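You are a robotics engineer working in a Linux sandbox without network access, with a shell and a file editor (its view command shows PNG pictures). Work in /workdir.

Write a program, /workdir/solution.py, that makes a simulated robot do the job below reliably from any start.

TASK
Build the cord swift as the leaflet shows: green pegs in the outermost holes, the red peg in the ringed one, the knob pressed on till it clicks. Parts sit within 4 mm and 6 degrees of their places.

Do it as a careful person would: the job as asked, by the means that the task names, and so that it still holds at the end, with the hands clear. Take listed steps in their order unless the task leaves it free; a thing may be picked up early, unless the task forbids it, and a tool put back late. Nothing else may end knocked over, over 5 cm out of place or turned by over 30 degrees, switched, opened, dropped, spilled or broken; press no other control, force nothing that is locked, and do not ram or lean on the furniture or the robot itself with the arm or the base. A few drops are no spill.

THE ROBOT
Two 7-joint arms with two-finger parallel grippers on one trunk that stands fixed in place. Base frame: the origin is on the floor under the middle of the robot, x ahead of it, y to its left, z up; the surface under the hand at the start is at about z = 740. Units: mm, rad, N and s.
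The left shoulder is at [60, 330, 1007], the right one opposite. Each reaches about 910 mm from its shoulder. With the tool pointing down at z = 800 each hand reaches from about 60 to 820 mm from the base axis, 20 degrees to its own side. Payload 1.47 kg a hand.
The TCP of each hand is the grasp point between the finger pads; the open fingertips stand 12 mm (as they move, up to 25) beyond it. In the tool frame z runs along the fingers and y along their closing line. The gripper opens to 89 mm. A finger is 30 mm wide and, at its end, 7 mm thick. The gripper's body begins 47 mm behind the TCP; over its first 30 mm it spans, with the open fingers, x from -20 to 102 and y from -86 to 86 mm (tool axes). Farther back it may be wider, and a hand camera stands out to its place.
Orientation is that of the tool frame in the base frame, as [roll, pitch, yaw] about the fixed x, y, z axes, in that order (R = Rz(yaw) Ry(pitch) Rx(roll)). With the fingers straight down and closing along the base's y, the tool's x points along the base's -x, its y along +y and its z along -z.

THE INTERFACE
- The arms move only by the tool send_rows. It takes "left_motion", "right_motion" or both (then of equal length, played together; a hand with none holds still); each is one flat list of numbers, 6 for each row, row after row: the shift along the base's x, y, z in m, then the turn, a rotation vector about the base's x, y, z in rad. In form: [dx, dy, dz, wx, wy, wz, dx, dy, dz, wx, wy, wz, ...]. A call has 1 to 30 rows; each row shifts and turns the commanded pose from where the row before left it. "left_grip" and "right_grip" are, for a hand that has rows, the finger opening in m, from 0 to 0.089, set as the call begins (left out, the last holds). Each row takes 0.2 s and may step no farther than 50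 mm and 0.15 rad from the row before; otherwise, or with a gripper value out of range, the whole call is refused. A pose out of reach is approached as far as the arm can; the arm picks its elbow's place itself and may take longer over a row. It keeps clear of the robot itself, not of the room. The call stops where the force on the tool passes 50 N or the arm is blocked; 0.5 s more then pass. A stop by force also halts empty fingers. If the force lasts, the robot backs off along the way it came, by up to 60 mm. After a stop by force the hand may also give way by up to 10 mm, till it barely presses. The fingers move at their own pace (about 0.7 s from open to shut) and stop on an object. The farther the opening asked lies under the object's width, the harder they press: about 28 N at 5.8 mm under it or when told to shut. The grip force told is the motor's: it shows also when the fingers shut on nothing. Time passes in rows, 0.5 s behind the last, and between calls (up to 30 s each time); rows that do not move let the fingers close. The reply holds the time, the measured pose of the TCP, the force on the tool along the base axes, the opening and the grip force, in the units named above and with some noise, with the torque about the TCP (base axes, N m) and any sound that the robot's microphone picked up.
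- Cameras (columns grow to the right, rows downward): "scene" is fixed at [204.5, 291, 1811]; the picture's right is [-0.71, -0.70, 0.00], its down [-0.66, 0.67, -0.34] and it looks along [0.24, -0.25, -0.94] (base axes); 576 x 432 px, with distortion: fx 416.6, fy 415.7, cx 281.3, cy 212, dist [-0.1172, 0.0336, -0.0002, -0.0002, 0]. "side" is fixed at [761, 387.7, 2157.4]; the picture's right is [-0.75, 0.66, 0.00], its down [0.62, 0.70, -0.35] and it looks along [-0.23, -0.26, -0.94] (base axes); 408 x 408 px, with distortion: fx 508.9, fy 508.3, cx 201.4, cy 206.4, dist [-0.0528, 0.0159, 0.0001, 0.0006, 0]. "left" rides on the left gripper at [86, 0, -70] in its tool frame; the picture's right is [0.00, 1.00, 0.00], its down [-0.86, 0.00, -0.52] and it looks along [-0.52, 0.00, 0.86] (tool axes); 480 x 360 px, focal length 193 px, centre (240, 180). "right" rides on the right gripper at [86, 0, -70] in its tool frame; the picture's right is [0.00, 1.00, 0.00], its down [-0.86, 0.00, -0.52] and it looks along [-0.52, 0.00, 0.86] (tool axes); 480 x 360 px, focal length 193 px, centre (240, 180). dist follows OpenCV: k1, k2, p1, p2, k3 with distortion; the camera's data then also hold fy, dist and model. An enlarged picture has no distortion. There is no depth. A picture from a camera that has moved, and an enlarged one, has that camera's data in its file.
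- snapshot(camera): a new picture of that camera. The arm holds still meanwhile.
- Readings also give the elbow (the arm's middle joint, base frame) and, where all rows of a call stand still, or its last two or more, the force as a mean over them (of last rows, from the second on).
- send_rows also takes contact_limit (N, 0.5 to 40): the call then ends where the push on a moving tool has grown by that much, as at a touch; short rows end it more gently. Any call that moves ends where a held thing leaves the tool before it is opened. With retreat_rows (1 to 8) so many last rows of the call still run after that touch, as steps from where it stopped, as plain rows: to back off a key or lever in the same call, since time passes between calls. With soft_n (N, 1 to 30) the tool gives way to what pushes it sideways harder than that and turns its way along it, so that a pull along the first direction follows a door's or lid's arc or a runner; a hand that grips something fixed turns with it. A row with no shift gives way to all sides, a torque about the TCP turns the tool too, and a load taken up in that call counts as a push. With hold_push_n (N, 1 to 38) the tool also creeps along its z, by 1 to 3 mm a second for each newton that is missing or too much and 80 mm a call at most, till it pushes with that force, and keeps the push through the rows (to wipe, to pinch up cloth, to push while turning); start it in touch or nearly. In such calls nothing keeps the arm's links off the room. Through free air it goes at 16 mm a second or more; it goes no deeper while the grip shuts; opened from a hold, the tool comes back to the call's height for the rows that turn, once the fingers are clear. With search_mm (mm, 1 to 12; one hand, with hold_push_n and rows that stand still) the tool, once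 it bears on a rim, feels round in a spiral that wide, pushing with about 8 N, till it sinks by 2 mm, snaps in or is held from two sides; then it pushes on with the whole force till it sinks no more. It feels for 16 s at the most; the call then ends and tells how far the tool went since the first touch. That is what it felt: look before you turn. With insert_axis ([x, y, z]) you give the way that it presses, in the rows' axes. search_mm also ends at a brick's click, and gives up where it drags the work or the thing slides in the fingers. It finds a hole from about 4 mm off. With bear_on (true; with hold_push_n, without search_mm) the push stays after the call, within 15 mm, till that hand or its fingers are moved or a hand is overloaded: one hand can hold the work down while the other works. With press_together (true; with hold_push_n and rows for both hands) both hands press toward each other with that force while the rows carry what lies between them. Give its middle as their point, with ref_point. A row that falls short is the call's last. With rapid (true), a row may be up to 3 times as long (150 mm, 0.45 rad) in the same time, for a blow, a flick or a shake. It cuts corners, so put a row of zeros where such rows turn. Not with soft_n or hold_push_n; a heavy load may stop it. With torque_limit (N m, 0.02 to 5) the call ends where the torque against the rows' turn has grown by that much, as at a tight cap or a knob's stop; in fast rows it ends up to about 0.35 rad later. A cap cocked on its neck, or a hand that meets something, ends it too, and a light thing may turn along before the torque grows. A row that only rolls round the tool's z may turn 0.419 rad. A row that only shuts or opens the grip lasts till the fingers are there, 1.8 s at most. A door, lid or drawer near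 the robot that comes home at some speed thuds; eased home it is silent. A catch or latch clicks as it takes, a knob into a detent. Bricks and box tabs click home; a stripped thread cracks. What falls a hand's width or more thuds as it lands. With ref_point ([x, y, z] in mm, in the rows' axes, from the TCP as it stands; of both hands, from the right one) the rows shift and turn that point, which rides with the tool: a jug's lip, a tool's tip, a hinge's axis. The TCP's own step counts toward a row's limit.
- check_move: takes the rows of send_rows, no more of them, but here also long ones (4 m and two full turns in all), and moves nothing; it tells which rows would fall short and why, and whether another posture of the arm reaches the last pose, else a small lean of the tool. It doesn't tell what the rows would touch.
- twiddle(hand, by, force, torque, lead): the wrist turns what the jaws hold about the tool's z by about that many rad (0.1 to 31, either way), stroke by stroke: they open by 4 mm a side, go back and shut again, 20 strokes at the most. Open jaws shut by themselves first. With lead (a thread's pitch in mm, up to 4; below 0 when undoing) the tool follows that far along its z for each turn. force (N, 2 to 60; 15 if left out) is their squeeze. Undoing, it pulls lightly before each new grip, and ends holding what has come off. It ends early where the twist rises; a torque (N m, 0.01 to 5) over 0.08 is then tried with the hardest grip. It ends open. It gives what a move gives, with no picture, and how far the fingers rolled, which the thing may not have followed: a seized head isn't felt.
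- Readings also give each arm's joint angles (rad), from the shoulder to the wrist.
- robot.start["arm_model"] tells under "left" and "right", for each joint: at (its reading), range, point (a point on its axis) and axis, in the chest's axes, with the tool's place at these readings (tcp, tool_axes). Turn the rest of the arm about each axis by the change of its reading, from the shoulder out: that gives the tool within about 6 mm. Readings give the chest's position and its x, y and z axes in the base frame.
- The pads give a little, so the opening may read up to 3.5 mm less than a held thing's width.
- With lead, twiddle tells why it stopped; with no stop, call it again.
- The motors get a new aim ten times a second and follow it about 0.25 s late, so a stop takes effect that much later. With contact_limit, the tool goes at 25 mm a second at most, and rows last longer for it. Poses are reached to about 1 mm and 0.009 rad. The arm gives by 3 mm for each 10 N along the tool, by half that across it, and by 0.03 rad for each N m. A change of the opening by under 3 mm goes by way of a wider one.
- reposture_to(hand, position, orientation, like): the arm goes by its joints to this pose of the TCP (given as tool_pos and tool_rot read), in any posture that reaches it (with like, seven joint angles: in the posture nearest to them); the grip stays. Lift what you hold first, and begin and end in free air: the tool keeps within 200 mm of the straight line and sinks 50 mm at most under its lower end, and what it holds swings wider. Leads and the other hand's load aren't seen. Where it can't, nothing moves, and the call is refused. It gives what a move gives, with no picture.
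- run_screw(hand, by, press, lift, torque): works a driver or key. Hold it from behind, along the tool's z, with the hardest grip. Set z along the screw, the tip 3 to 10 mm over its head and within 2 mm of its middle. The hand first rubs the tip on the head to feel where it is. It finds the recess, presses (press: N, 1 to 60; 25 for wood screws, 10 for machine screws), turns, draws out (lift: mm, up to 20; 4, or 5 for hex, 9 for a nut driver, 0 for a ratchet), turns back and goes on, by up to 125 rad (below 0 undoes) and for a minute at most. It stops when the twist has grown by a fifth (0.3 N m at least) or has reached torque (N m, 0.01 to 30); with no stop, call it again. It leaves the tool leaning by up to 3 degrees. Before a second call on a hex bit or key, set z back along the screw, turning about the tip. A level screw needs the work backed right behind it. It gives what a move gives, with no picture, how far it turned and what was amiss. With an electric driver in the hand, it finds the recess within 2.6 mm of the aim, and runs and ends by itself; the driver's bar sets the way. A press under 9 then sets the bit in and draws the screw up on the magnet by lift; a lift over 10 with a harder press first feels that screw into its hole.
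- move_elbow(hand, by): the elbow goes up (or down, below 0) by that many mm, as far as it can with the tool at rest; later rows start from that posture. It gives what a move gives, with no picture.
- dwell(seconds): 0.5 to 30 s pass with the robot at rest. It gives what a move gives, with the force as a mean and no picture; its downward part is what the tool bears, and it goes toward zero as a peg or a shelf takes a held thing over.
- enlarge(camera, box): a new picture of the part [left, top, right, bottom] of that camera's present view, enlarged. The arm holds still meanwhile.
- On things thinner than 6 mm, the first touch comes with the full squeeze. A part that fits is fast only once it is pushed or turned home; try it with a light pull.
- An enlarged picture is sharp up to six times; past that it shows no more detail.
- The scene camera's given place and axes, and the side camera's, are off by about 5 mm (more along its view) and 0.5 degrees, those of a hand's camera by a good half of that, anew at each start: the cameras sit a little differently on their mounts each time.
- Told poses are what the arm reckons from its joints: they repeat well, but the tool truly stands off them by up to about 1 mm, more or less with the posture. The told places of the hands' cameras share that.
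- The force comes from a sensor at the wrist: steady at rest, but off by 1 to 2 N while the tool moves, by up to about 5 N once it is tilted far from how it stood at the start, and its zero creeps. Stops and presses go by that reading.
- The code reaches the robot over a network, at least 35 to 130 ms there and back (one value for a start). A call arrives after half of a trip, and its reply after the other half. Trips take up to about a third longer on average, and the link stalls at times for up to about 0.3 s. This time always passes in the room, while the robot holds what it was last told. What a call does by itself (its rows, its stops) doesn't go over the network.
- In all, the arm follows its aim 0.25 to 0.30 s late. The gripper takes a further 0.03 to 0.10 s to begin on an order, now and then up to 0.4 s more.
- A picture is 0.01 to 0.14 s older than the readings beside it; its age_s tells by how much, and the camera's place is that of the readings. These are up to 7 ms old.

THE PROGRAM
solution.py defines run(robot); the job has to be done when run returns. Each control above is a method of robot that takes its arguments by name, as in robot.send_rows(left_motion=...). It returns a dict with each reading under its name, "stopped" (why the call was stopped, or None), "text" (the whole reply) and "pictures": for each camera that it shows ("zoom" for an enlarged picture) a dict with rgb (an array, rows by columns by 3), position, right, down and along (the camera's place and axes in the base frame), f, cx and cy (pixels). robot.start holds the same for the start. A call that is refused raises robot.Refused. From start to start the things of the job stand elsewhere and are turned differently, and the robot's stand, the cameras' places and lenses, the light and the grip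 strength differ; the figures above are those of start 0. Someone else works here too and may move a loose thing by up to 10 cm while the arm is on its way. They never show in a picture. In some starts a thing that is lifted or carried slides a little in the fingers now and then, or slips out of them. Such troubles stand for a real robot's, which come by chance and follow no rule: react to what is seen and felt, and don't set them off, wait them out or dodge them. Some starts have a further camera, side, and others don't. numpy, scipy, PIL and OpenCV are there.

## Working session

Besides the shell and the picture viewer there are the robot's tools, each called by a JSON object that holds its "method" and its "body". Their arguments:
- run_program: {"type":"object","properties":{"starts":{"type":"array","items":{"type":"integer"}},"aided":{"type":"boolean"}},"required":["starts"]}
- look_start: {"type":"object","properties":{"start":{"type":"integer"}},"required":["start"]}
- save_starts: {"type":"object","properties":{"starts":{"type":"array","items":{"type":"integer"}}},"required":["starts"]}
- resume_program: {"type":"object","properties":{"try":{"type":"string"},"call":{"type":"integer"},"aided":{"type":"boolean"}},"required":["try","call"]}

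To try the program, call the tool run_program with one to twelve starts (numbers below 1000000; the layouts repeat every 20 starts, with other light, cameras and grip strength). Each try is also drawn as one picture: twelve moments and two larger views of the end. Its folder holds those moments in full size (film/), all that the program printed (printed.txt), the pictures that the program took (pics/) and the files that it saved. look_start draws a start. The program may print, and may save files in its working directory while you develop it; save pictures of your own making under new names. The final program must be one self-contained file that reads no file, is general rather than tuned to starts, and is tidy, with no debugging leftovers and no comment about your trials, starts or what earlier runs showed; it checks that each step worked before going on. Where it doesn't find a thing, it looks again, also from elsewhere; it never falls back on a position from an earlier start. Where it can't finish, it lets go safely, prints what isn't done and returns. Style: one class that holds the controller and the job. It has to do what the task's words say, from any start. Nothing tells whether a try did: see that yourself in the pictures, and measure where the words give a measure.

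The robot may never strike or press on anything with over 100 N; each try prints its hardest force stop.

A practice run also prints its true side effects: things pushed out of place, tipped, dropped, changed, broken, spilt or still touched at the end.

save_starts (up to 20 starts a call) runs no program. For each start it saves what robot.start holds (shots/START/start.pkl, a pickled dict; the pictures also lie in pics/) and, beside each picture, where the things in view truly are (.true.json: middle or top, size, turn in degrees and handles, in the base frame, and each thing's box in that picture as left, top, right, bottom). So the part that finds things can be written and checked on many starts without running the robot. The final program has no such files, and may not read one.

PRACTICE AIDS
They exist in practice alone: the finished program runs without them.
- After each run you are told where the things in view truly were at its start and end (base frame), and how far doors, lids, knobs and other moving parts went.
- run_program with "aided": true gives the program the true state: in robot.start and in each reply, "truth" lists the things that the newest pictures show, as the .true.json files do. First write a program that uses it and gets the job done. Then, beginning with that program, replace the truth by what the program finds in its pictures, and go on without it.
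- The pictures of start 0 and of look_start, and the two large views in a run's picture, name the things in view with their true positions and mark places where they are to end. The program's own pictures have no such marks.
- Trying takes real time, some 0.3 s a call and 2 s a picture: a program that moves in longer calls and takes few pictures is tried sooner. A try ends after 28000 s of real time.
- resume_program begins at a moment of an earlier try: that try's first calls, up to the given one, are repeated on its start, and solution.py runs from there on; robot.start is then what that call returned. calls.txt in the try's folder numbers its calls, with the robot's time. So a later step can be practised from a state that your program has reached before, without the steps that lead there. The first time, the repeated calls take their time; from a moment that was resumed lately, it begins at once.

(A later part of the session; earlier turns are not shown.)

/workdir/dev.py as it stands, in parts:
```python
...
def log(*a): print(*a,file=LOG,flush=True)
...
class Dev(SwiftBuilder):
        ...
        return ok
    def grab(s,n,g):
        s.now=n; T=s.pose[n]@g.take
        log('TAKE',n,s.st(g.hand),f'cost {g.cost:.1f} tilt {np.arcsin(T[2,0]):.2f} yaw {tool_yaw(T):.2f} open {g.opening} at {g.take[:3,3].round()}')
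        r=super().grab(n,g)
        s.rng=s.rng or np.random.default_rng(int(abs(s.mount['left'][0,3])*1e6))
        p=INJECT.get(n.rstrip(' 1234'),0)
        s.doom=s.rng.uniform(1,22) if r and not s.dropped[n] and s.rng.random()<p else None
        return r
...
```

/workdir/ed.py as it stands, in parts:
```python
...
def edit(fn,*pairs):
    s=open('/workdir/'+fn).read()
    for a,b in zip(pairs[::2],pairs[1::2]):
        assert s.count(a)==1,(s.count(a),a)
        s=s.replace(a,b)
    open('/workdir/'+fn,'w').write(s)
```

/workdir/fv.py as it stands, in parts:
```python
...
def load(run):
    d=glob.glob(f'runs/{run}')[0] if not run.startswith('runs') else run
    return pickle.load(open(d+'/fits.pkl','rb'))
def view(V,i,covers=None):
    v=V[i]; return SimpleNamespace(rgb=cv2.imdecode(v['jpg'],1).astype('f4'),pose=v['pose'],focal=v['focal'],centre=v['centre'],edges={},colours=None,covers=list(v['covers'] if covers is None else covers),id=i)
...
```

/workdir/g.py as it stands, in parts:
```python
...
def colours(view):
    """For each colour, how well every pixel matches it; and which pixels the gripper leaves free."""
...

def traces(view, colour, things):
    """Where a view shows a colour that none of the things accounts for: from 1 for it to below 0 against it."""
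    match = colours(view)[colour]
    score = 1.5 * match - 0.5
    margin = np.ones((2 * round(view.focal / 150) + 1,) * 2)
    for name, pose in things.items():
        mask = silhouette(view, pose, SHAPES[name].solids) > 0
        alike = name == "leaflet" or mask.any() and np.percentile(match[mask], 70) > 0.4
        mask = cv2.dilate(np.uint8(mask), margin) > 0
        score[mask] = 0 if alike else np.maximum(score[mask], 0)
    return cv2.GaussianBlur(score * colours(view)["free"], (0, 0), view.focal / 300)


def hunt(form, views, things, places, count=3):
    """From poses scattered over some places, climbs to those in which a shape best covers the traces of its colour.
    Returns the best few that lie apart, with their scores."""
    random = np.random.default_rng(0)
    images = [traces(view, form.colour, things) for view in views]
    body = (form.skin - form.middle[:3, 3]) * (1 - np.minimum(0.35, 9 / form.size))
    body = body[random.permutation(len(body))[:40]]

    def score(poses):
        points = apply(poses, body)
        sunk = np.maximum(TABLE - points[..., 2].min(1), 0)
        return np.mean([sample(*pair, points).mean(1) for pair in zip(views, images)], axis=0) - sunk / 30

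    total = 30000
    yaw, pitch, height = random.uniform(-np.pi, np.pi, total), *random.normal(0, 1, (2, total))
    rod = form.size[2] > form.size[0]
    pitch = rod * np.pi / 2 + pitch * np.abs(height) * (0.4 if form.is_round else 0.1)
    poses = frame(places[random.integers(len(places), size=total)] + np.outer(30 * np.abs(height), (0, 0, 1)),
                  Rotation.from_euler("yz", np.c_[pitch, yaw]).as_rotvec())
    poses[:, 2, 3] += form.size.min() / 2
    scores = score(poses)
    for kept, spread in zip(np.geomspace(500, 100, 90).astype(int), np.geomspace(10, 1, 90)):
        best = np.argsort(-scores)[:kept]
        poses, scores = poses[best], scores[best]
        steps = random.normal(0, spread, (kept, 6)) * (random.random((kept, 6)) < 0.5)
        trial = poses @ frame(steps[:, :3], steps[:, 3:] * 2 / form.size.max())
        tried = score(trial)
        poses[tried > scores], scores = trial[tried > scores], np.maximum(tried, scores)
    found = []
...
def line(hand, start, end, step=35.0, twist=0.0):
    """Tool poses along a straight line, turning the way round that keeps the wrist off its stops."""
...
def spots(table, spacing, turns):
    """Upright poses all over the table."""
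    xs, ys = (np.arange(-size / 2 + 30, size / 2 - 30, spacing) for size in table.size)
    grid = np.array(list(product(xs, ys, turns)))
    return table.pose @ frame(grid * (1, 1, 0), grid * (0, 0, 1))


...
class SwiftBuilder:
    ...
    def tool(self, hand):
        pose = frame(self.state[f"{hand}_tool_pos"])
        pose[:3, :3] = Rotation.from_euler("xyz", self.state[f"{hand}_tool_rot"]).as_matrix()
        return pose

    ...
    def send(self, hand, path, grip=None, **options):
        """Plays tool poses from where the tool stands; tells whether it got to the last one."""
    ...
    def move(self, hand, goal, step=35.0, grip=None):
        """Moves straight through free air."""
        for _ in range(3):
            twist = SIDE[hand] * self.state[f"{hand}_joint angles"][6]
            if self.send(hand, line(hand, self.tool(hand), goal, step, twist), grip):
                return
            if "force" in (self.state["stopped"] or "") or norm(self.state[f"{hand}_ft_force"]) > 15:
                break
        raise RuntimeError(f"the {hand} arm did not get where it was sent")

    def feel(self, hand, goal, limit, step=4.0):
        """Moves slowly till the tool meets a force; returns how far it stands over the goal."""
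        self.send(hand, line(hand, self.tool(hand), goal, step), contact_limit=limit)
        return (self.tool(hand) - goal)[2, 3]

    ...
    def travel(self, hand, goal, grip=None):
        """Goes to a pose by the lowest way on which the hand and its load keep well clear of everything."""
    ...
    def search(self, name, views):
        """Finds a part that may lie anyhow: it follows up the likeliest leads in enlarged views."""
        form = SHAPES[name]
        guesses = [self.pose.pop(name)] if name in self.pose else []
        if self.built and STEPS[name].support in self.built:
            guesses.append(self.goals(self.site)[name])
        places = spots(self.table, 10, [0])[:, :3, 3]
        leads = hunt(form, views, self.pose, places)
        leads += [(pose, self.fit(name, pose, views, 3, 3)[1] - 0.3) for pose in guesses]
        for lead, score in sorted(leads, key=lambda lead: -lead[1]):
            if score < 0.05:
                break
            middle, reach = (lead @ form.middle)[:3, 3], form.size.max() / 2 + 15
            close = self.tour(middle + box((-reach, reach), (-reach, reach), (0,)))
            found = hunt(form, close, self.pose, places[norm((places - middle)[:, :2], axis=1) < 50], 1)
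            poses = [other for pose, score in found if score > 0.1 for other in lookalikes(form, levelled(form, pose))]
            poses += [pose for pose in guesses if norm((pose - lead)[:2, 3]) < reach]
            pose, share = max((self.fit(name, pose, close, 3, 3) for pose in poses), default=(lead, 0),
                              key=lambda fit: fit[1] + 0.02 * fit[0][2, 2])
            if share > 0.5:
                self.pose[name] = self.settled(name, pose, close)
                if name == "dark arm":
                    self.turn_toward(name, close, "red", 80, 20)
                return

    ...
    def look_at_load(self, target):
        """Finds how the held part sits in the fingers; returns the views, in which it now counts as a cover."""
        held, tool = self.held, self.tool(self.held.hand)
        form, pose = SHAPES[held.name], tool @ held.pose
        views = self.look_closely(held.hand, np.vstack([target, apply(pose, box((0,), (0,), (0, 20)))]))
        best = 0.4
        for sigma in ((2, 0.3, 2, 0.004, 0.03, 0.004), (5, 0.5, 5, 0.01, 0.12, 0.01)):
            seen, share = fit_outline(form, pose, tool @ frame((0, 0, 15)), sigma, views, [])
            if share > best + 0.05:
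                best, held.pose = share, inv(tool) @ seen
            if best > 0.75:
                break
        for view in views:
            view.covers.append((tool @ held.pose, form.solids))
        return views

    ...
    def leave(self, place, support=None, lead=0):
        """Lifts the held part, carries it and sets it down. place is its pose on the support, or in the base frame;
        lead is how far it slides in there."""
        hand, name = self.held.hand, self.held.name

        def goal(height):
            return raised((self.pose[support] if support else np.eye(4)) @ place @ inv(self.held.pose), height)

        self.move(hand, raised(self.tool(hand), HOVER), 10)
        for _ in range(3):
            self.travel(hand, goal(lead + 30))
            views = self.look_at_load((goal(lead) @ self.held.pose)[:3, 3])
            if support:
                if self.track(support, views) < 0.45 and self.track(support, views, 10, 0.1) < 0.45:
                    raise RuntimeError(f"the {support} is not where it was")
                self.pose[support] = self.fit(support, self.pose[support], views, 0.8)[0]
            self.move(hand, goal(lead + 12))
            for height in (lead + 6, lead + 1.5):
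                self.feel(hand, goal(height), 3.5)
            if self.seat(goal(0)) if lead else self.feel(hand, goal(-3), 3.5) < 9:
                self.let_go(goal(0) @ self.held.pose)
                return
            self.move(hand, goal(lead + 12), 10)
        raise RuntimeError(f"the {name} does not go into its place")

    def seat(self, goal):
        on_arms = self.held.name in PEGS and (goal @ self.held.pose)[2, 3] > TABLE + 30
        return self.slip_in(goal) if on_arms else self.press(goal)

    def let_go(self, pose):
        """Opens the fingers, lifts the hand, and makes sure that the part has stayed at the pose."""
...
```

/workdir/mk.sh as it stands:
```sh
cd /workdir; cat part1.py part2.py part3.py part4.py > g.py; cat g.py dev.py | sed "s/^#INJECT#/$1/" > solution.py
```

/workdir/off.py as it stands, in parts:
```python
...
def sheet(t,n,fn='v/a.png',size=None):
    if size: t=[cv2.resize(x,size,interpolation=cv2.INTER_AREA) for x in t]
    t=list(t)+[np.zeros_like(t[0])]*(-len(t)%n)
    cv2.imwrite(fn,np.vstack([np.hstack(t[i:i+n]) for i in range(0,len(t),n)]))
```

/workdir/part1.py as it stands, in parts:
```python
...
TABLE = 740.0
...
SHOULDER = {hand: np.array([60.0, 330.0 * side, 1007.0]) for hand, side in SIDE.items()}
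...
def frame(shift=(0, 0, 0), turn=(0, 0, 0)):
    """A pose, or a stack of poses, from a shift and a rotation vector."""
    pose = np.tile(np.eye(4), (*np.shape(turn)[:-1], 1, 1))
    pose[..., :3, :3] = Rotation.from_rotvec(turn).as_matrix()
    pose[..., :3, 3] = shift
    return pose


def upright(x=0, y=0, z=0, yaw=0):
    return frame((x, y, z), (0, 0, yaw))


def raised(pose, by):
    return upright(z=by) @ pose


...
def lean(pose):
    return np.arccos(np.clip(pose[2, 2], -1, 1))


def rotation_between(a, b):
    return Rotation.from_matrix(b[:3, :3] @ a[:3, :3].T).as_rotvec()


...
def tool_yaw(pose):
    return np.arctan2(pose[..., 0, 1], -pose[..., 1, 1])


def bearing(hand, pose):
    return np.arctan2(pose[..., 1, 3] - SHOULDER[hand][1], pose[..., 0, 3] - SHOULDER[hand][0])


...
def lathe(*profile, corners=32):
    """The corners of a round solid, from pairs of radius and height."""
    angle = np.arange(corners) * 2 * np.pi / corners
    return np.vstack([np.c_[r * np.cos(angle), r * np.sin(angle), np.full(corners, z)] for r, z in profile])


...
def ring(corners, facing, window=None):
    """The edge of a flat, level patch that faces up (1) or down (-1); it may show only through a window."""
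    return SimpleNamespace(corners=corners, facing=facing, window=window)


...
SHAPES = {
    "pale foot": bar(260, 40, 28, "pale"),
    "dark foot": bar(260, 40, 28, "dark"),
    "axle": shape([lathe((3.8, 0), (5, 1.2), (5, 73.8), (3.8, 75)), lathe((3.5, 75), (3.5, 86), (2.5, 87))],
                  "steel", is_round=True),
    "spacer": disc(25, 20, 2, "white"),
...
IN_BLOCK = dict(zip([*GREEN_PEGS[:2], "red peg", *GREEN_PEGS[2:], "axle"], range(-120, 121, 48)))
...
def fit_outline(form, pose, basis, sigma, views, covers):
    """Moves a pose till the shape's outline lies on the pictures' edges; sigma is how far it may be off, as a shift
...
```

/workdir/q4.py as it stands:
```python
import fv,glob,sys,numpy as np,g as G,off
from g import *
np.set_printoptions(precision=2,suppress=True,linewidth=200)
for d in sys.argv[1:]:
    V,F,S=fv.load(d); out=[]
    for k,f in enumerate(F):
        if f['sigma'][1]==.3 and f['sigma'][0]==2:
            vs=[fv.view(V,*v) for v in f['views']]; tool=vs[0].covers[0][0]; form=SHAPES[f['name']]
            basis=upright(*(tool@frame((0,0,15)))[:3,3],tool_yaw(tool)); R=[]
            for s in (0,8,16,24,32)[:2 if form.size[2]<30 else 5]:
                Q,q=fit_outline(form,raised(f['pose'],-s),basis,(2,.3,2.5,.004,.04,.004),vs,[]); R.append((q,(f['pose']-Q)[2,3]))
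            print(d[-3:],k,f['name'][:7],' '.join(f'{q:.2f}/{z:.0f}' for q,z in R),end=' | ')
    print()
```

View /workdir/v/a.png

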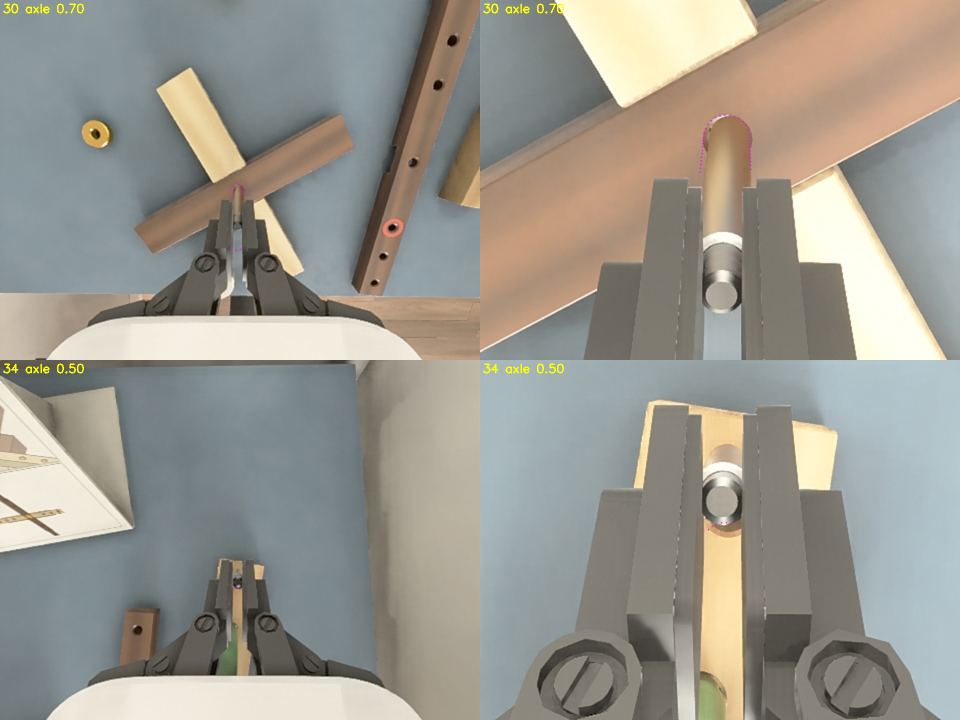

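```bash
cd /workdir && python - <<'E'
from ed import edit
edit('part1.py','''                  "steel", is_round=True),''','''                  "steel", [ring(lathe(rim), 1) for rim in ((5, 73.8), (2.5, 87))], is_round=True),''')
edit('part2.py','''def traces(view, colour, things):
    """Where a view shows a colour that none of the things accounts for: from 1 for it to below 0 against it."""
    match = colours(view)[colour]
    score = 1.5 * match - 0.5
''','''def traces(view, colour, table, things):
    """Where a view shows a colour on the table that none of the things accounts for: up to 1 for, below 0 against."""
    match = colours(view)[colour]
    pixels = np.dstack(np.indices(match.shape)[::-1])
    eye = inv(table.pose) @ view.pose
    rays = np.dstack([(pixels - view.centre) / view.focal, np.ones(match.shape)]) @ eye[:3, :3].T
    ground = eye[:2, 3] + rays[..., :2] * eye[2, 3] / np.maximum(-rays[..., 2:], 0.01)
    score = (1.5 * match - 0.5) * (np.abs(ground) < table.size / 2 - 4).all(-1)
''','def hunt(form, views, things, places, count=3):\n    """From poses scattered over some places,','def hunt(form, views, table, things, places, count=3):\n    """From poses scattered round some places,',
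'traces(view, form.colour, things)','traces(view, form.colour, table, things)',
'''    yaw, pitch, height = random.uniform(-np.pi, np.pi, total), *random.normal(0, 1, (2, total))
    rod = form.size[2] > form.size[0]
    pitch = rod * np.pi / 2 + pitch * np.abs(height) * (0.4 if form.is_round else 0.1)
    poses = frame(places[random.integers(len(places), size=total)] + np.outer(30 * np.abs(height), (0, 0, 1)),
                  Rotation.from_euler("yz", np.c_[pitch, yaw]).as_rotvec())
    poses[:, 2, 3] += form.size.min() / 2
''','''    middles = places[random.integers(len(places), size=total)] + random.normal(0, (15, 15, 30), (total, 3))
    heights = np.abs(middles[:, 2] - TABLE)
    middles[:, 2] = TABLE + form.size.min() / 2 + heights
    pitch = (form.size[2] > form.size[0]) * np.pi / 2 + random.normal(0, 1, total) * heights / form.size.max()
    poses = frame(middles, Rotation.from_euler("yz", np.c_[pitch, random.uniform(0, 2 * np.pi, total)]).as_rotvec())
''')
edit('part4.py','''        places = spots(self.table, 10, [0])[:, :3, 3]
        leads = hunt(form, views, self.pose, places)
''','''        leads = hunt(form, views, self.table, self.pose, spots(self.table, 15, [0])[:, :3, 3])
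''','''hunt(form, close, self.pose, places[norm((places - middle)[:, :2], axis=1) < 50], 1)''','''hunt(form, close, self.table, self.pose, np.array([[*middle[:2], TABLE]]), 1)''',
'''        best = 0.4
        for sigma in ((2, 0.3, 2, 0.004, 0.03, 0.004), (5, 0.5, 5, 0.01, 0.12, 0.01)):
            seen, share = fit_outline(form, pose, tool @ frame((0, 0, 15)), sigma, views, [])
            if share > best + 0.05:
                best, held.pose = share, inv(tool) @ seen
            if best > 0.75:
                break
''','''        basis = upright(*(tool @ frame((0, 0, 15)))[:3, 3], tool_yaw(tool))
        best = 0.4
        for slide, turn in [(0, 0.03), (2, 0.12), *((slide, 0.04) for slide in range(7, min(held.length, 40), 7))]:
            seen, share = fit_outline(form, raised(pose, -slide), basis, (2, 0.3, 2.5, 0.004, turn, 0.004), views, [])
            score = share - 0.003 * abs((seen - pose)[2, 3]) - 0.2 * norm(rotation_between(pose, seen))
            if score > best:
                best, held.pose = score, inv(tool) @ seen
''','range(7, min(held.length, 40), 7)','range(7, int(min(form.size[2], 40)), 7)',
'''            self.travel(hand, goal(lead + 30))''','''            self.travel(hand, goal(lead + (40 if name in IN_BLOCK else 30)))''',
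'''            self.move(hand, goal(lead + 12))
            for height in (lead + 6, lead + 1.5):
                self.feel(hand, goal(height), 3.5)
            if self.seat(goal(0)) if lead else self.feel(hand, goal(-3), 3.5) < 9:
                self.let_go(goal(0) @ self.held.pose)
                return
            self.move(hand, goal(lead + 12), 10)
''','''            if all(self.feel(hand, goal(lead + height), 3.5) < 4 for height in (12, 6, 1.5)) and (
                    self.seat(goal(0)) if lead else self.feel(hand, goal(-3), 3.5) < 9):
                self.let_go(goal(0) @ self.held.pose)
                return
            self.move(hand, raised(self.tool(hand), 15 + max((goal(lead) - self.tool(hand))[2, 3], 0)), 10)
''',
'''            if self.send(hand, line(hand, self.tool(hand), goal, step, twist), grip):
                return
''','''            if self.send(hand, line(hand, self.tool(hand), goal, step, twist), grip):
                self.mind_elbow(hand)
                return
''','''    def feel(self, hand, goal''','''    def mind_elbow(self, hand):
        """Raises an elbow that has sagged sideways, where it could meet the wall."""
        turn = bearing(hand, self.tool(hand) @ frame((0, 0, -247)))
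        if abs((self.state[f"{hand}_elbow"] - SHOULDER[hand]) @ (-np.sin(turn), np.cos(turn), 0)) > 70:
            self.state = self.robot.move_elbow(hand=hand, by=80)

    def feel(self, hand, goal''')
edit('dev.py','''    def grab(s,n,g):''','''    def mind_elbow(s,h):
        n=s.robot.n; e=s.state[h+'_elbow']; t=s.state['clock']; T=s.tool(h); super().mind_elbow(h)
        if s.robot.n>n: log('    elbow',h[0],T[:3,3].round(),round(tool_yaw(T)-bearing(h,T),1),e,'->',s.state[h+'_elbow'],round(s.state['clock']-t,1),(s.tool(h)-T)[:3,3],s.state['stopped'])
    def grab(s,n,g):''')
E
sh mk.sh; sed -i "s/if f\['sigma'\]\[1\]==.3 and f\['sigma'\]\[0\]==2:/if f['sigma'][1]==.3 and f['sigma'][0]==2 and f['name']=='axle':/" q4.py; python q4.py 015_start12 015_start6 015_start8 015_start16 015_start19 015_start15 015_start17 015_start18
cat > q5.py <<'E'
# replay a search offline: python q5.py RUN SNAP
import fv,sys,numpy as np,g as G,off,time,cv2
from g import *
np.set_printoptions(precision=2,suppress=True,linewidth=200)
V,F,S=fv.load(sys.argv[1]); s=S[int(sys.argv[2])]; n=s['tag']; form=SHAPES[n]
vs=[fv.view(V,i) for i in s['views']]; things={k:p for k,p in s['pose'].items() if k!=n}
t=time.time(); r=hunt(form,vs,s['table'],things,spots(s['table'],15,[0])[:,:3,3]); print(time.time()-t,[((p@form.middle)[:3,3].round().tolist(),round(np.degrees(lean(p))),round(float(q),2)) for p,q in r])
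T=[]
for v in vs:
    tr=traces(v,form.colour,s['table'],things); im=v.rgb[:,:,::-1]*.6; im[...,2]+=100*tr.clip(0,1); im[...,0]+=160*(tr==0); T.append(im.clip(0,255).astype('u1'))
off.sheet(T,3)
E
python q5.py 015_start12 1
```

```text
t12 30 axle 0.64/5 0.72/20 0.72/23 0.89/29 0.89/30 | t12 34 axle 0.33/-1 0.36/7 0.32/14 0.43/24 0.38/30 | 
rt6 36 axle 0.92/3 0.93/4 0.82/8 0.69/22 0.57/30 | 
rt8 43 axle 0.97/-1 0.89/2 0.77/16 0.63/19 0.55/28 | 
t16 27 axle 0.83/1 0.75/8 0.68/14 0.64/21 0.51/31 | 
t19 51 axle 0.77/-2 0.69/3 0.77/14 0.77/16 0.56/27 | 
t15 30 axle 0.95/-1 0.90/4 0.91/11 0.70/19 0.58/31 | 
t17 26 axle 0.92/1 0.89/2 0.69/15 0.60/22 0.59/31 | 
t18 29 axle 0.79/1 0.75/8 0.79/14 0.77/22 0.61/33 | 
1.1582839488983154 [([886.0, -296.0, 751.0], 86, 0.19), ([892.0, -107.0, 843.0], 42, 0.15), ([382.0, -370.0, 747.0], 87, 0.14)]
```

View /workdir/v/a.png

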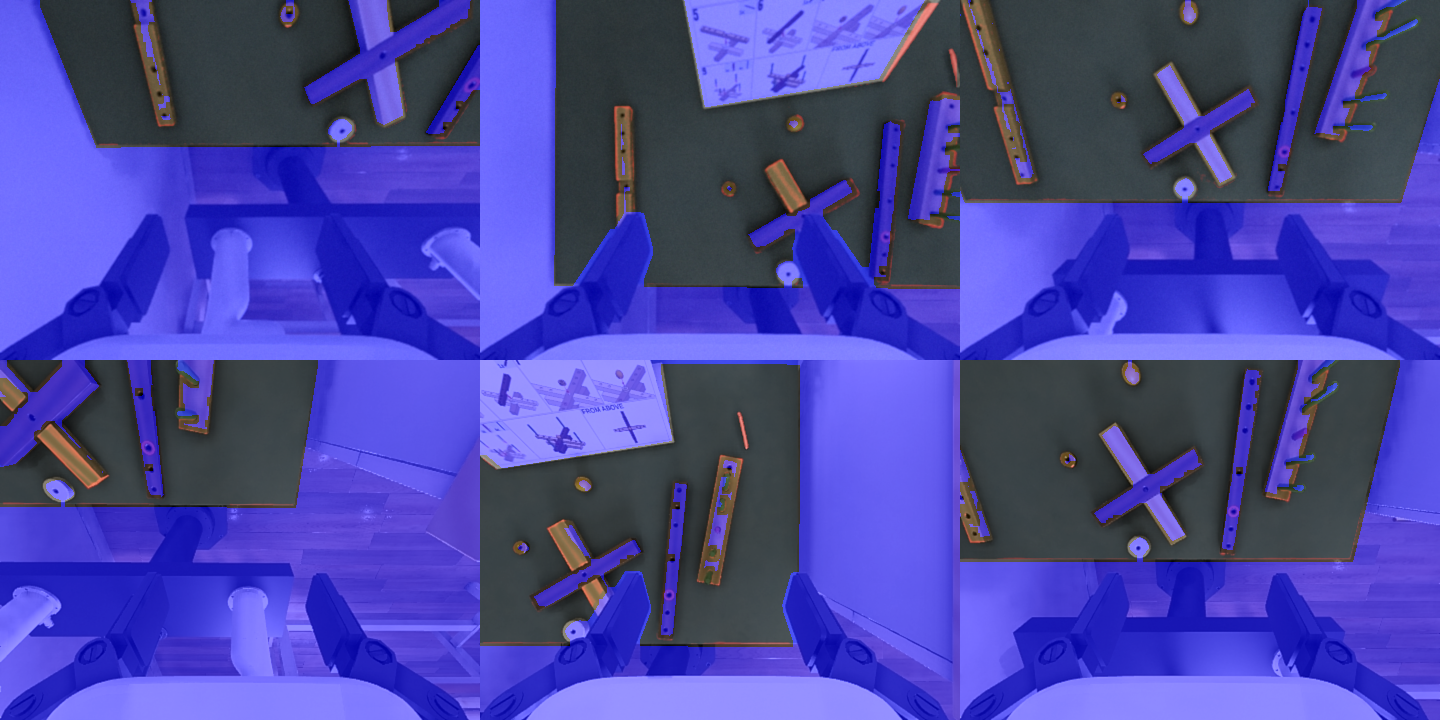

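```bash
cd /workdir && ls && wc -l part*.py dev.py && cat part1.py
```

```text
cal1.py
cal2.py
cal3.py
col.py
dbg.py
dev.py
e1.py
e2.py
e3.py
ed.py
ex.py
fix9.pkl
fv.py
g.py
geo.py
lay.py
lg.sh
mk.sh
mot.py
off.py
old
part1.py
part2.py
part3.py
part4.py
pics
q1.py
q2.py
q3.py
q4.py
q5.py
runs
shots
sl.py
solution.py
start0
survey_run.py
t1.py
t2.py
t3.py
t4.py
t5.py
v
ws.py
  421 part1.py
  165 part2.py
  130 part3.py
  646 part4.py
   88 dev.py
 1450 total
"""Builds the cord swift of the leaflet. Units: mm, rad, N. A pose is a 4 x 4 matrix in the base frame."""

from collections import Counter
from functools import cache
from itertools import product
from types import SimpleNamespace

import cv2
import numpy as np
from numpy.linalg import inv, norm
from scipy.ndimage import gaussian_filter1d
from scipy.spatial.transform import Rotation

TABLE = 740.0
SIDE = {"left": 1, "right": -1}
SHOULDER = {hand: np.array([60.0, 330.0 * side, 1007.0]) for hand, side in SIDE.items()}
PARK = {hand: np.array([370.0, 315.0 * side, 1110.0]) for hand, side in SIDE.items()}
OPEN = 89.0
HOVER = 60.0  # how high over a grasp the hand looks
ROOM = 28.0  # how far a loose part has to lie from the swift
PATIENCE = 12  # how many moves one step of the leaflet may take
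FIXED = 1e-4  # the spread of what a fit is not to change


# ---------------------------------------------------------------- geometry

def wrap(angle):
    return (angle + np.pi) % (2 * np.pi) - np.pi


def frame(shift=(0, 0, 0), turn=(0, 0, 0)):
    """A pose, or a stack of poses, from a shift and a rotation vector."""
    pose = np.tile(np.eye(4), (*np.shape(turn)[:-1], 1, 1))
    pose[..., :3, :3] = Rotation.from_rotvec(turn).as_matrix()
    pose[..., :3, 3] = shift
    return pose


def upright(x=0, y=0, z=0, yaw=0):
    return frame((x, y, z), (0, 0, yaw))


def raised(pose, by):
    return upright(z=by) @ pose


def apply(pose, points):
    """Points in the frame of a pose, or of each of a stack of poses, as seen from outside."""
    return points @ np.swapaxes(pose[..., :3, :3], -1, -2) + pose[..., None, :3, 3]


def heading(pose):
    return np.arctan2(pose[1, 0], pose[0, 0])


def lean(pose):
    return np.arccos(np.clip(pose[2, 2], -1, 1))


def rotation_between(a, b):
    return Rotation.from_matrix(b[:3, :3] @ a[:3, :3].T).as_rotvec()


def tool_pose(point, yaw=0.0, tilt=0.0):
    """The fingers point down and the camera stands out toward yaw; tilt swings the fingertips that way."""
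    return upright(*point, yaw) @ frame(turn=(0, -tilt, 0)) @ np.diag([1.0, -1, -1, 1])


def tool_yaw(pose):
    return np.arctan2(pose[..., 0, 1], -pose[..., 1, 1])


def bearing(hand, pose):
    return np.arctan2(pose[..., 1, 3] - SHOULDER[hand][1], pose[..., 0, 3] - SHOULDER[hand][0])


def box(xs, ys, zs):
    return np.array(list(product(xs, ys, zs)), float)


def box_faces(solid):
    """The planes of the box round a solid, each as its outward normal and offset."""
    return np.c_[np.vstack([np.eye(3), -np.eye(3)]), np.r_[-solid.max(0), solid.min(0)]]


def box_skin(solid, spacing=13):
    """Points all over the box round a solid."""
    low, high = solid.min(0), solid.max(0)
    points = box(*[np.linspace(a, b, int((b - a) // spacing) + 2) for a, b in zip(low, high)])
    return points[((points == low) | (points == high)).any(1)]


def lathe(*profile, corners=32):
    """The corners of a round solid, from pairs of radius and height."""
    angle = np.arange(corners) * 2 * np.pi / corners
    return np.vstack([np.c_[r * np.cos(angle), r * np.sin(angle), np.full(corners, z)] for r, z in profile])


# ---------------------------------------------------------------- the kit

def shape(solids, colour=None, lines=(), is_round=False):
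    """A thing made of convex solids, with its origin in the middle of its underside."""
    corners = np.vstack(solids)
    size = np.ptp(corners, axis=0)
    return SimpleNamespace(solids=solids, colour=colour, lines=lines, is_round=is_round, size=size, corners=corners,
                           middle=upright(z=size[2] / 2), faces=box_faces(corners), skin=box_skin(corners),
                           rim=box_skin(corners * (1, 1, 0 if size[2] < 30 else 1), 30))


def ring(corners, facing, window=None):
    """The edge of a flat, level patch that faces up (1) or down (-1); it may show only through a window."""
    return SimpleNamespace(corners=corners, facing=facing, window=window)


def hole(x, top, bottom):
    """The rims of a chamfered hole, as seen from either end."""
    lines = []
    for near, far, way in ((top, bottom, 1), (bottom, top, -1)):
        outer, mouth, end = (lathe(rim) + (x, 0, 0) for rim in ((6.6, near), (5.4, near - 1.2 * way),
                                                                 (5.4, far + 1.2 * way)))
        lines += [ring(outer, way), ring(mouth, way), ring(end, way, mouth)]
    return lines


def bar(length, width, height, colour, peg_holes=()):
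    """A bar with a half-lap notch, which opens upward in the pale ones."""
    half, gap, sides = length / 2, width / 2 + 0.4, (-width / 2, width / 2)
    ends = (gap, half), (-half, -gap)
    notched, web = (1, (0, height / 2)) if colour == "pale" else (-1, (height / 2, height))
    lines = [ring(box(xs, sides, (height * (way > 0),)), way) for way in (1, -1)
             for xs in (ends if way == notched else [(-half, half)])]
    for x in (0, *peg_holes, *(-x for x in peg_holes)):
        lines += hole(x, height, 0) if x else hole(0, *web[::-1])
    return shape([*(box(xs, sides, (0, height)) for xs in ends), box((-half, half), sides, web)], colour, lines)


def disc(radius, height, chamfer, colour):
    profile = (radius - chamfer, 0), (radius, chamfer), (radius, height - chamfer), (radius - chamfer, height)
    return shape([lathe(*profile)], colour, hole(0, height, 0), is_round=True)


def peg(length, colour):
    return shape([lathe((3.7, 0), (5, 1.3), (5, 26)), lathe((7, 26), (7, length - 3.5), (4.5, length))], colour,
                 is_round=True)


def ball(radius, centre, colour):
    latitudes = np.linspace(-np.arcsin(centre / radius), np.pi / 2, 14)
    solid = lathe(*zip(radius * np.cos(latitudes), centre + radius * np.sin(latitudes)))
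    return shape([solid], colour, [ring(solid[:32], -1), ring(lathe((4.5, 0)), -1)], is_round=True)


def wedge(depth, width, height, colour):
    """A stand whose front slopes up and away."""
    sides = (-width / 2, width / 2)
    form = shape([np.vstack([box((-depth / 2, depth / 2), sides, (0,)), box((depth / 2,), sides, (height,))])], colour)
    form.faces[2] = np.array([-height, 0, depth, -height * depth / 2]) / np.hypot(height, depth)
    return form


def open_fingers():
    """Pad, plate and rib of both wide-open fingers, in the tool frame."""
    arc = np.linspace(0, np.pi / 2, 5)
    solids = []
    for half, faces, tip, r in ((14, (44.35, 46.3), 10.3, 0.5), (16.4, (46.3, 51.4), 11.4, 3.4),
                                (8.6, (51, 58.2), 1.7, 3.1)):
        profile = [*zip(half - r + r * np.cos(arc), tip - r + r * np.sin(arc)), (half, -28)]
        slab = np.array([(s * x, y, z) for x, z in profile for s in (1, -1) for y in faces])
        solids += [slab, slab * (1, -1, 1)]
    return shape(solids, "black")


GREEN_PEGS = [f"green peg {i}" for i in (1, 2, 3, 4)]
PEGS = [*GREEN_PEGS, "red peg"]
SHAPES = {
    "pale foot": bar(260, 40, 28, "pale"),
    "dark foot": bar(260, 40, 28, "dark"),
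    "axle": shape([lathe((3.8, 0), (5, 1.2), (5, 73.8), (3.8, 75)), lathe((3.5, 75), (3.5, 86), (2.5, 87))],
                  "steel", [ring(lathe(rim), 1) for rim in ((5, 73.8), (2.5, 87))], is_round=True),
    "spacer": disc(25, 20, 2, "white"),
    "pale arm": bar(360, 32, 20, "pale", (80, 120, 160)),
    "dark arm": bar(360, 32, 20, "dark", (80, 120, 160)),
    "collar": disc(15, 10, 1.2, "yellow"),
    "knob": ball(16, 11, "yellow"),
    **{name: peg(110, "green") for name in GREEN_PEGS},
    "red peg": peg(60, "red"),
    "block": shape([box((-144, 144), (-25, 25), (0, 28))], "wood"),
    "leaflet": wedge(193, 420, 265, "white"),
}
# The leaflet's steps: what a part goes on, its place there, how far it slides in, and how high over its underside
# the fingertips end when they hold it.
STEPS = {
    name: SimpleNamespace(support=support, place=place, lead=lead, fingers=fingers)
    for name, support, place, lead, fingers in (
        ("pale foot", "site", upright(), 0, 4),
        ("dark foot", "pale foot", upright(yaw=np.pi / 2), 28, 4),
        ("axle", "dark foot", upright(z=3), 25, 47),
        ("spacer", "dark foot", upright(z=28), 63, 3),
        ("pale arm", "dark foot", upright(z=48, yaw=-np.pi / 2), 43, 3),
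        ("dark arm", "pale arm", upright(yaw=np.pi / 2), 43, 3),
        ("collar", "dark arm", upright(z=20), 23, 1.5),
        ("knob", "dark arm", upright(z=32), 11, 2),
        (GREEN_PEGS[0], "pale arm", upright(160, 0, 6), 14, 80),
        (GREEN_PEGS[1], "pale arm", upright(-160, 0, 6), 14, 80),
        (GREEN_PEGS[2], "dark arm", upright(160, 0, 6), 14, 80),
        (GREEN_PEGS[3], "dark arm", upright(-160, 0, 6), 14, 80),
        ("red peg", "dark arm", upright(80, 0, 6), 14, 33),
    )
}
# Where along the block its pegs stand.
IN_BLOCK = dict(zip([*GREEN_PEGS[:2], "red peg", *GREEN_PEGS[2:], "axle"], range(-120, 121, 48)))
# Colours against the table's: ranges of log(red / blue), log(red / green) and log(brightness).
COLOURS = {
    "table": ((-0.3, 0.1), (-0.06, 0.06), (-0.9, 0.35)),
    "pale": ((0.52, 1.0), (0.2, 0.42), (0.15, 2)),
    "dark": ((0.45, 1.0), (0.3, 0.55), (-0.8, 0.05)),
    "wood": ((0.55, 1.1), (0.25, 0.5), (-0.3, 2)),
    "white": ((0.15, 0.48), (0.07, 0.25), (0.35, 2)),
    "steel": ((0.15, 0.6), (0.07, 0.28), (0.05, 2)),
    "yellow": ((1.0, 3), (0.15, 0.5), (-0.6, 2)),
    "green": ((0.1, 0.7), (-0.6, -0.07), (-1, 1)),
    "red": ((0.7, 3), (0.62, 3), (-1, 1)),
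}
# How red, green and blue change outward over the edge of a colour that stands out from all others.
CONTRAST = {"black": (0.13, 0.13, 0.13), "green": (0.4, -0.8, 0.4), "red": (-0.7, 0.5, 0.2),
            "yellow": (-0.3, -0.3, 0.6)}


def finger_tip(width):
    """How far the fingertips stand beyond the TCP at an opening."""
    return np.sqrt(55**2 - (width / 2 - 9) ** 2) - 30


def gripper_solids(width):
    """Boxes round the fingers, their links and the gripper's body, in the tool frame."""
    half, tip = width / 2, finger_tip(width)
    side = [box((-17, 17), (half - 0.5, half + 7.5), (tip - 42, tip - 2.5)),
            box((-14, 14), (half - 0.5, half + 7.5), (tip - 3, tip + 0.3)),
            box((-10, 10), (half, half + 15), (tip - 60, tip - 8)),
            box((-10, 10), (half - 8, half + 34), (tip - 75, tip - 42)),
            box((-8, 8), (half, half + 53), (tip - 90, tip - 60))]
    return side + [b * (1, -1, 1) for b in side] + [box((-27, 27), (-52, 52), (-110, -47))]


# ---------------------------------------------------------------- fitting outlines to pictures

def project(view, points):
    seen = apply(inv(view.pose), points)
    depth = np.maximum(seen[..., 2], 1.0)
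    return view.centre + view.focal * seen[..., :2] / depth[..., None], depth


def hull(view, solid, pose):
    """The corners of a solid that make up its outline, and their places in the picture."""
    pixels = project(view, apply(pose, solid))[0]
    order = cv2.convexHull(pixels.astype(np.float32), returnPoints=False).ravel()
    return solid[order], pixels[order]


def within(polygon, pixels):
    normal = (np.roll(polygon, -1, axis=0) - polygon)[:, ::-1] * (1, -1)
    return (pixels @ normal.T - (polygon * normal).sum(1)).max(1) < 0


def hidden(view, points, covers):
    """Which points lie in or behind the boxes round the covers, a list of poses with their solids."""
    found = np.zeros(len(points), bool)
    for pose, solids in covers:
        start, eye = apply(inv(pose), points), apply(inv(pose), view.pose[None, :3, 3])
        ray = eye - start + 1e-6
        for solid in solids:
            a, b = (solid.min(0) - start) / ray, (solid.max(0) - start) / ray
            enter, leave = np.minimum(a, b).max(1), np.maximum(a, b).min(1)
            found |= (leave > np.maximum(enter, 2.5 / norm(ray, axis=1))) & (enter < 1)
    return found


def trace(view, solid, pose, spacing):
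    """Points along the outline of a convex solid, their places in the picture and their outward normals there."""
    corners, pixels = hull(view, solid, pose)
    edge = np.roll(pixels, -1, axis=0) - pixels
    length = norm(edge, axis=1) + 1e-9
    ends = np.cumsum(length)
    at = np.linspace(0, ends[-1], int(np.clip(ends[-1] / spacing, 12, 1500)), endpoint=False)
    i = np.searchsorted(ends, at, side="right")
    rest = ((ends[i] - at) / length[i])[:, None]
    points = apply(pose, corners[i] * rest + np.roll(corners, -1, axis=0)[i] * (1 - rest))
    return points, project(view, points)[0], edge[i, ::-1] * (1, -1) / length[i, None]


def outline(view, form, pose, covers):
    """Visible points of a shape's outline and hole rims, their outward normals in the picture, and which are rims."""
    polygons = [hull(view, solid, pose)[1] for solid in form.solids]
    found = []
    for solid in form.solids:
        points, pixels, normals = trace(view, solid, pose, 5)
        keep = ~np.any([within(polygon, pixels + 1.5 * normals) for polygon in polygons], axis=0)
        found.append(np.c_[points, pixels, normals, np.zeros(len(keep))][keep])
    eye = (inv(pose) @ view.pose)[:3, 3]
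    for edge in form.lines:
        if (eye[2] - edge.corners[0, 2]) * edge.facing > 0.3 * norm(eye - edge.corners, axis=1).min():
            points, pixels, normals = trace(view, edge.corners, pose, 5)
            keep = ~hidden(view, points + 1.5 * edge.facing * pose[:3, 2], [(pose, form.solids)])
            if edge.window is not None:
                keep = within(hull(view, edge.window, pose)[1], pixels + 2 * normals)
            found.append(np.c_[points, pixels, normals, np.ones(len(keep))][keep])
    points, pixels, normals, on_rim = np.split(np.vstack(found), (3, 5, 7), axis=1)
    keep = ((pixels > 4) & (pixels < np.array(view.rgb.shape[1::-1]) - 5)).all(1)
    keep[keep] = ~hidden(view, points[keep], covers + view.covers)
    return points[keep], normals[keep], on_rim[keep, 0] > 0


def edge_strength(slope, mean, kind):
    """From 0 to 1, how much of an edge of that kind there is where the colour has this slope and this mean."""
    change = slope / (mean + 6)
    if kind in CONTRAST:
        strength = np.maximum(change @ np.float32(CONTRAST[kind]), 0)
    else:
        r, g, b = np.moveaxis(change, -1, 0)
        strength = np.hypot(np.hypot(r - b, r - g) / 2, (r + g + b) * (0.1 if kind == "steel" else 0.027))
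    return strength / (strength + 0.08)


def edge_maps(view, kind):
    """The edge strength at every pixel, for each of 16 directions."""
    if kind not in view.edges:
        image, mean = (cv2.GaussianBlur(view.rgb, (0, 0), blur) for blur in (0.8, 3))
        across, down = cv2.Sobel(image, -1, 1, 0) / 4, cv2.Sobel(image, -1, 0, 1) / 4
        view.edges[kind] = [edge_strength(across * cos + down * sin, mean, kind)
                            for cos, sin, _ in np.float32(lathe((1, 0), corners=16))]
    return view.edges[kind]


def sight(view, form, pose, basis, covers):
    """A shape's outline in a view, and how many pixels each point moves as the shape moves in the basis."""
    points, normal, rim = outline(view, form, pose, covers)
    pixels, depth = project(view, points)
    pull = np.dstack([np.broadcast_to(np.eye(2) * view.focal, (len(points), 2, 2)), view.centre - pixels])
    pull = pull / depth[:, None, None] @ view.pose[:3, :3].T @ basis[:3, :3]
    flow = np.dstack([pull, np.cross(apply(inv(basis), points)[:, None], pull)])
    kind = form.colour if form.colour in (*CONTRAST, "steel") else "any"
    return SimpleNamespace(view=view, pixels=pixels, normal=normal, rim=rim, flow=flow, scale=view.focal / depth,
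                           outward=np.einsum("ni,nij->nj", normal, flow), kinds=((kind, ~rim), ("steel", rim)))


def outline_scores(seen, moves, blur):
    """For each of the moves, how much edge lies under the outline."""
    score = np.zeros(len(moves))
    stride = 1 + len(seen.pixels) // 200
    for kind, which in seen.kinds:
        i = np.flatnonzero(which)[::stride]
        if len(i):
            way = np.rint(np.arctan2(seen.normal[i, 1], seen.normal[i, 0]) * 8 / np.pi).astype(int) % 16
            maps = np.array([cv2.GaussianBlur(m, (0, 0), blur) for m in edge_maps(seen.view, kind)])
            u, v = (np.rint(seen.pixels[i, k] + moves @ seen.flow[i, k].T).astype(int).clip(0, maps.shape[2 - k] - 1)
                    for k in (0, 1))
            score += maps[way, v, u].sum(1) * stride
    return score


def nearest_edges(seen, window):
    """For each outline point, how far out along its normal the picture's edge lies, and how strong that is."""
    offsets = np.arange(-window - 4, window + 4.1, 0.5)
    line = seen.pixels[:, None] + offsets[:, None] * seen.normal[:, None]
    tangent = seen.normal[:, None, ::-1] * (1, -1)
    rgb = np.mean([cv2.remap(seen.view.rgb, (line + k * tangent).astype(np.float32), None, cv2.INTER_LINEAR,
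                             borderMode=cv2.BORDER_REPLICATE) for k in (-1.3, 0, 1.3)], axis=0)
    slope, mean = 4 * gaussian_filter1d(rgb, 1.6, axis=1, order=1), gaussian_filter1d(rgb, 6, axis=1)
    s = np.zeros(rgb.shape[:2])
    for kind, which in seen.kinds:
        s[which] = edge_strength(slope[which], mean[which], kind)
    peak = (s >= np.roll(s, 1, 1)) & (s >= np.roll(s, -1, 1)) & (s > 0.17) & (np.abs(offsets) <= window)
    k = np.argmax(peak * s * (1 - 0.3 * (offsets / window) ** 2), axis=1)
    rows = np.arange(len(k))
    before, at, after = s[rows, k - 1], s[rows, k], s[rows, k + 1]
    found = peak[rows, k]
    return (offsets[k] + 0.25 * (after - before) / np.maximum(2 * at - before - after, 1e-6)) * found, at * found


def fit_outline(form, pose, basis, sigma, views, covers):
    """Moves a pose till the shape's outline lies on the pictures' edges; sigma is how far it may be off, as a shift
    and a turn in the basis. Returns the pose and the share of the visible outline that found an edge."""
    sigma = np.asarray(sigma, float)
    move = np.zeros(6)

    def moved():
        return basis @ frame(move[:3], move[3:]) @ inv(basis) @ pose

    def sights():
        found = [sight(view, form, moved(), basis @ frame(move[:3]), covers) for view in views]
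        return [seen for seen in found if len(seen.pixels) >= 8]

    span, step = 2.5 * sigma, np.inf
    while step > 2:
        if not (seen := sights()):
            return pose, 0.0
        gain = np.max([np.percentile(np.abs(s.outward), 85, axis=0) for s in seen], axis=0) + 1e-6
        step = 1.5
        while np.prod(2 * np.rint(span * gain / step) + 1) > 8000:
            step *= 1.15
        axes = [np.arange(-n, n + 1) * step / g for n, g in zip(np.rint(span * gain / step), gain)]
        grid = np.stack(np.meshgrid(*axes), -1).reshape(-1, 6)
        score = sum(outline_scores(s, grid, 0.5 * step) for s in seen)
        move += grid[np.argmax(score * (1 - 0.008 * (((move + grid) / sigma) ** 2).sum(1)))]
        span = np.minimum(0.7 * span, 1.5 * step / gain)
    # Two further unknowns take up how far blur and chamfers shift all outer edges and all rims.
    prior = np.r_[sigma, 0.3, 0.3] ** -2
    for window in (4.0, 3.0, 3.0, 2.5, 2.5):
        if not (seen := sights()):
            return pose, 0.0
        shift, strength = map(np.concatenate, zip(*[nearest_edges(s, window) for s in seen]))
        slopes = np.vstack([np.c_[s.outward, ~s.rim, s.rim] for s in seen])
        noise = np.concatenate([0.4 + 0.08 * s.scale for s in seen])
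        change = np.zeros(8)
        for _ in range(4):
            miss = (shift - slopes @ change) / noise
            weight = strength / (1 + miss**2 / window) ** 2 / noise**2 * min(1, 120 / len(miss))
            change = np.linalg.solve(slopes.T @ (slopes * weight[:, None]) + np.diag(prior),
                                     slopes.T @ (weight * shift) - prior * np.r_[move, 0, 0])
        move += change[:6]
    return moved(), float(np.mean((strength > 0) & (np.abs(miss) < 2)))
```

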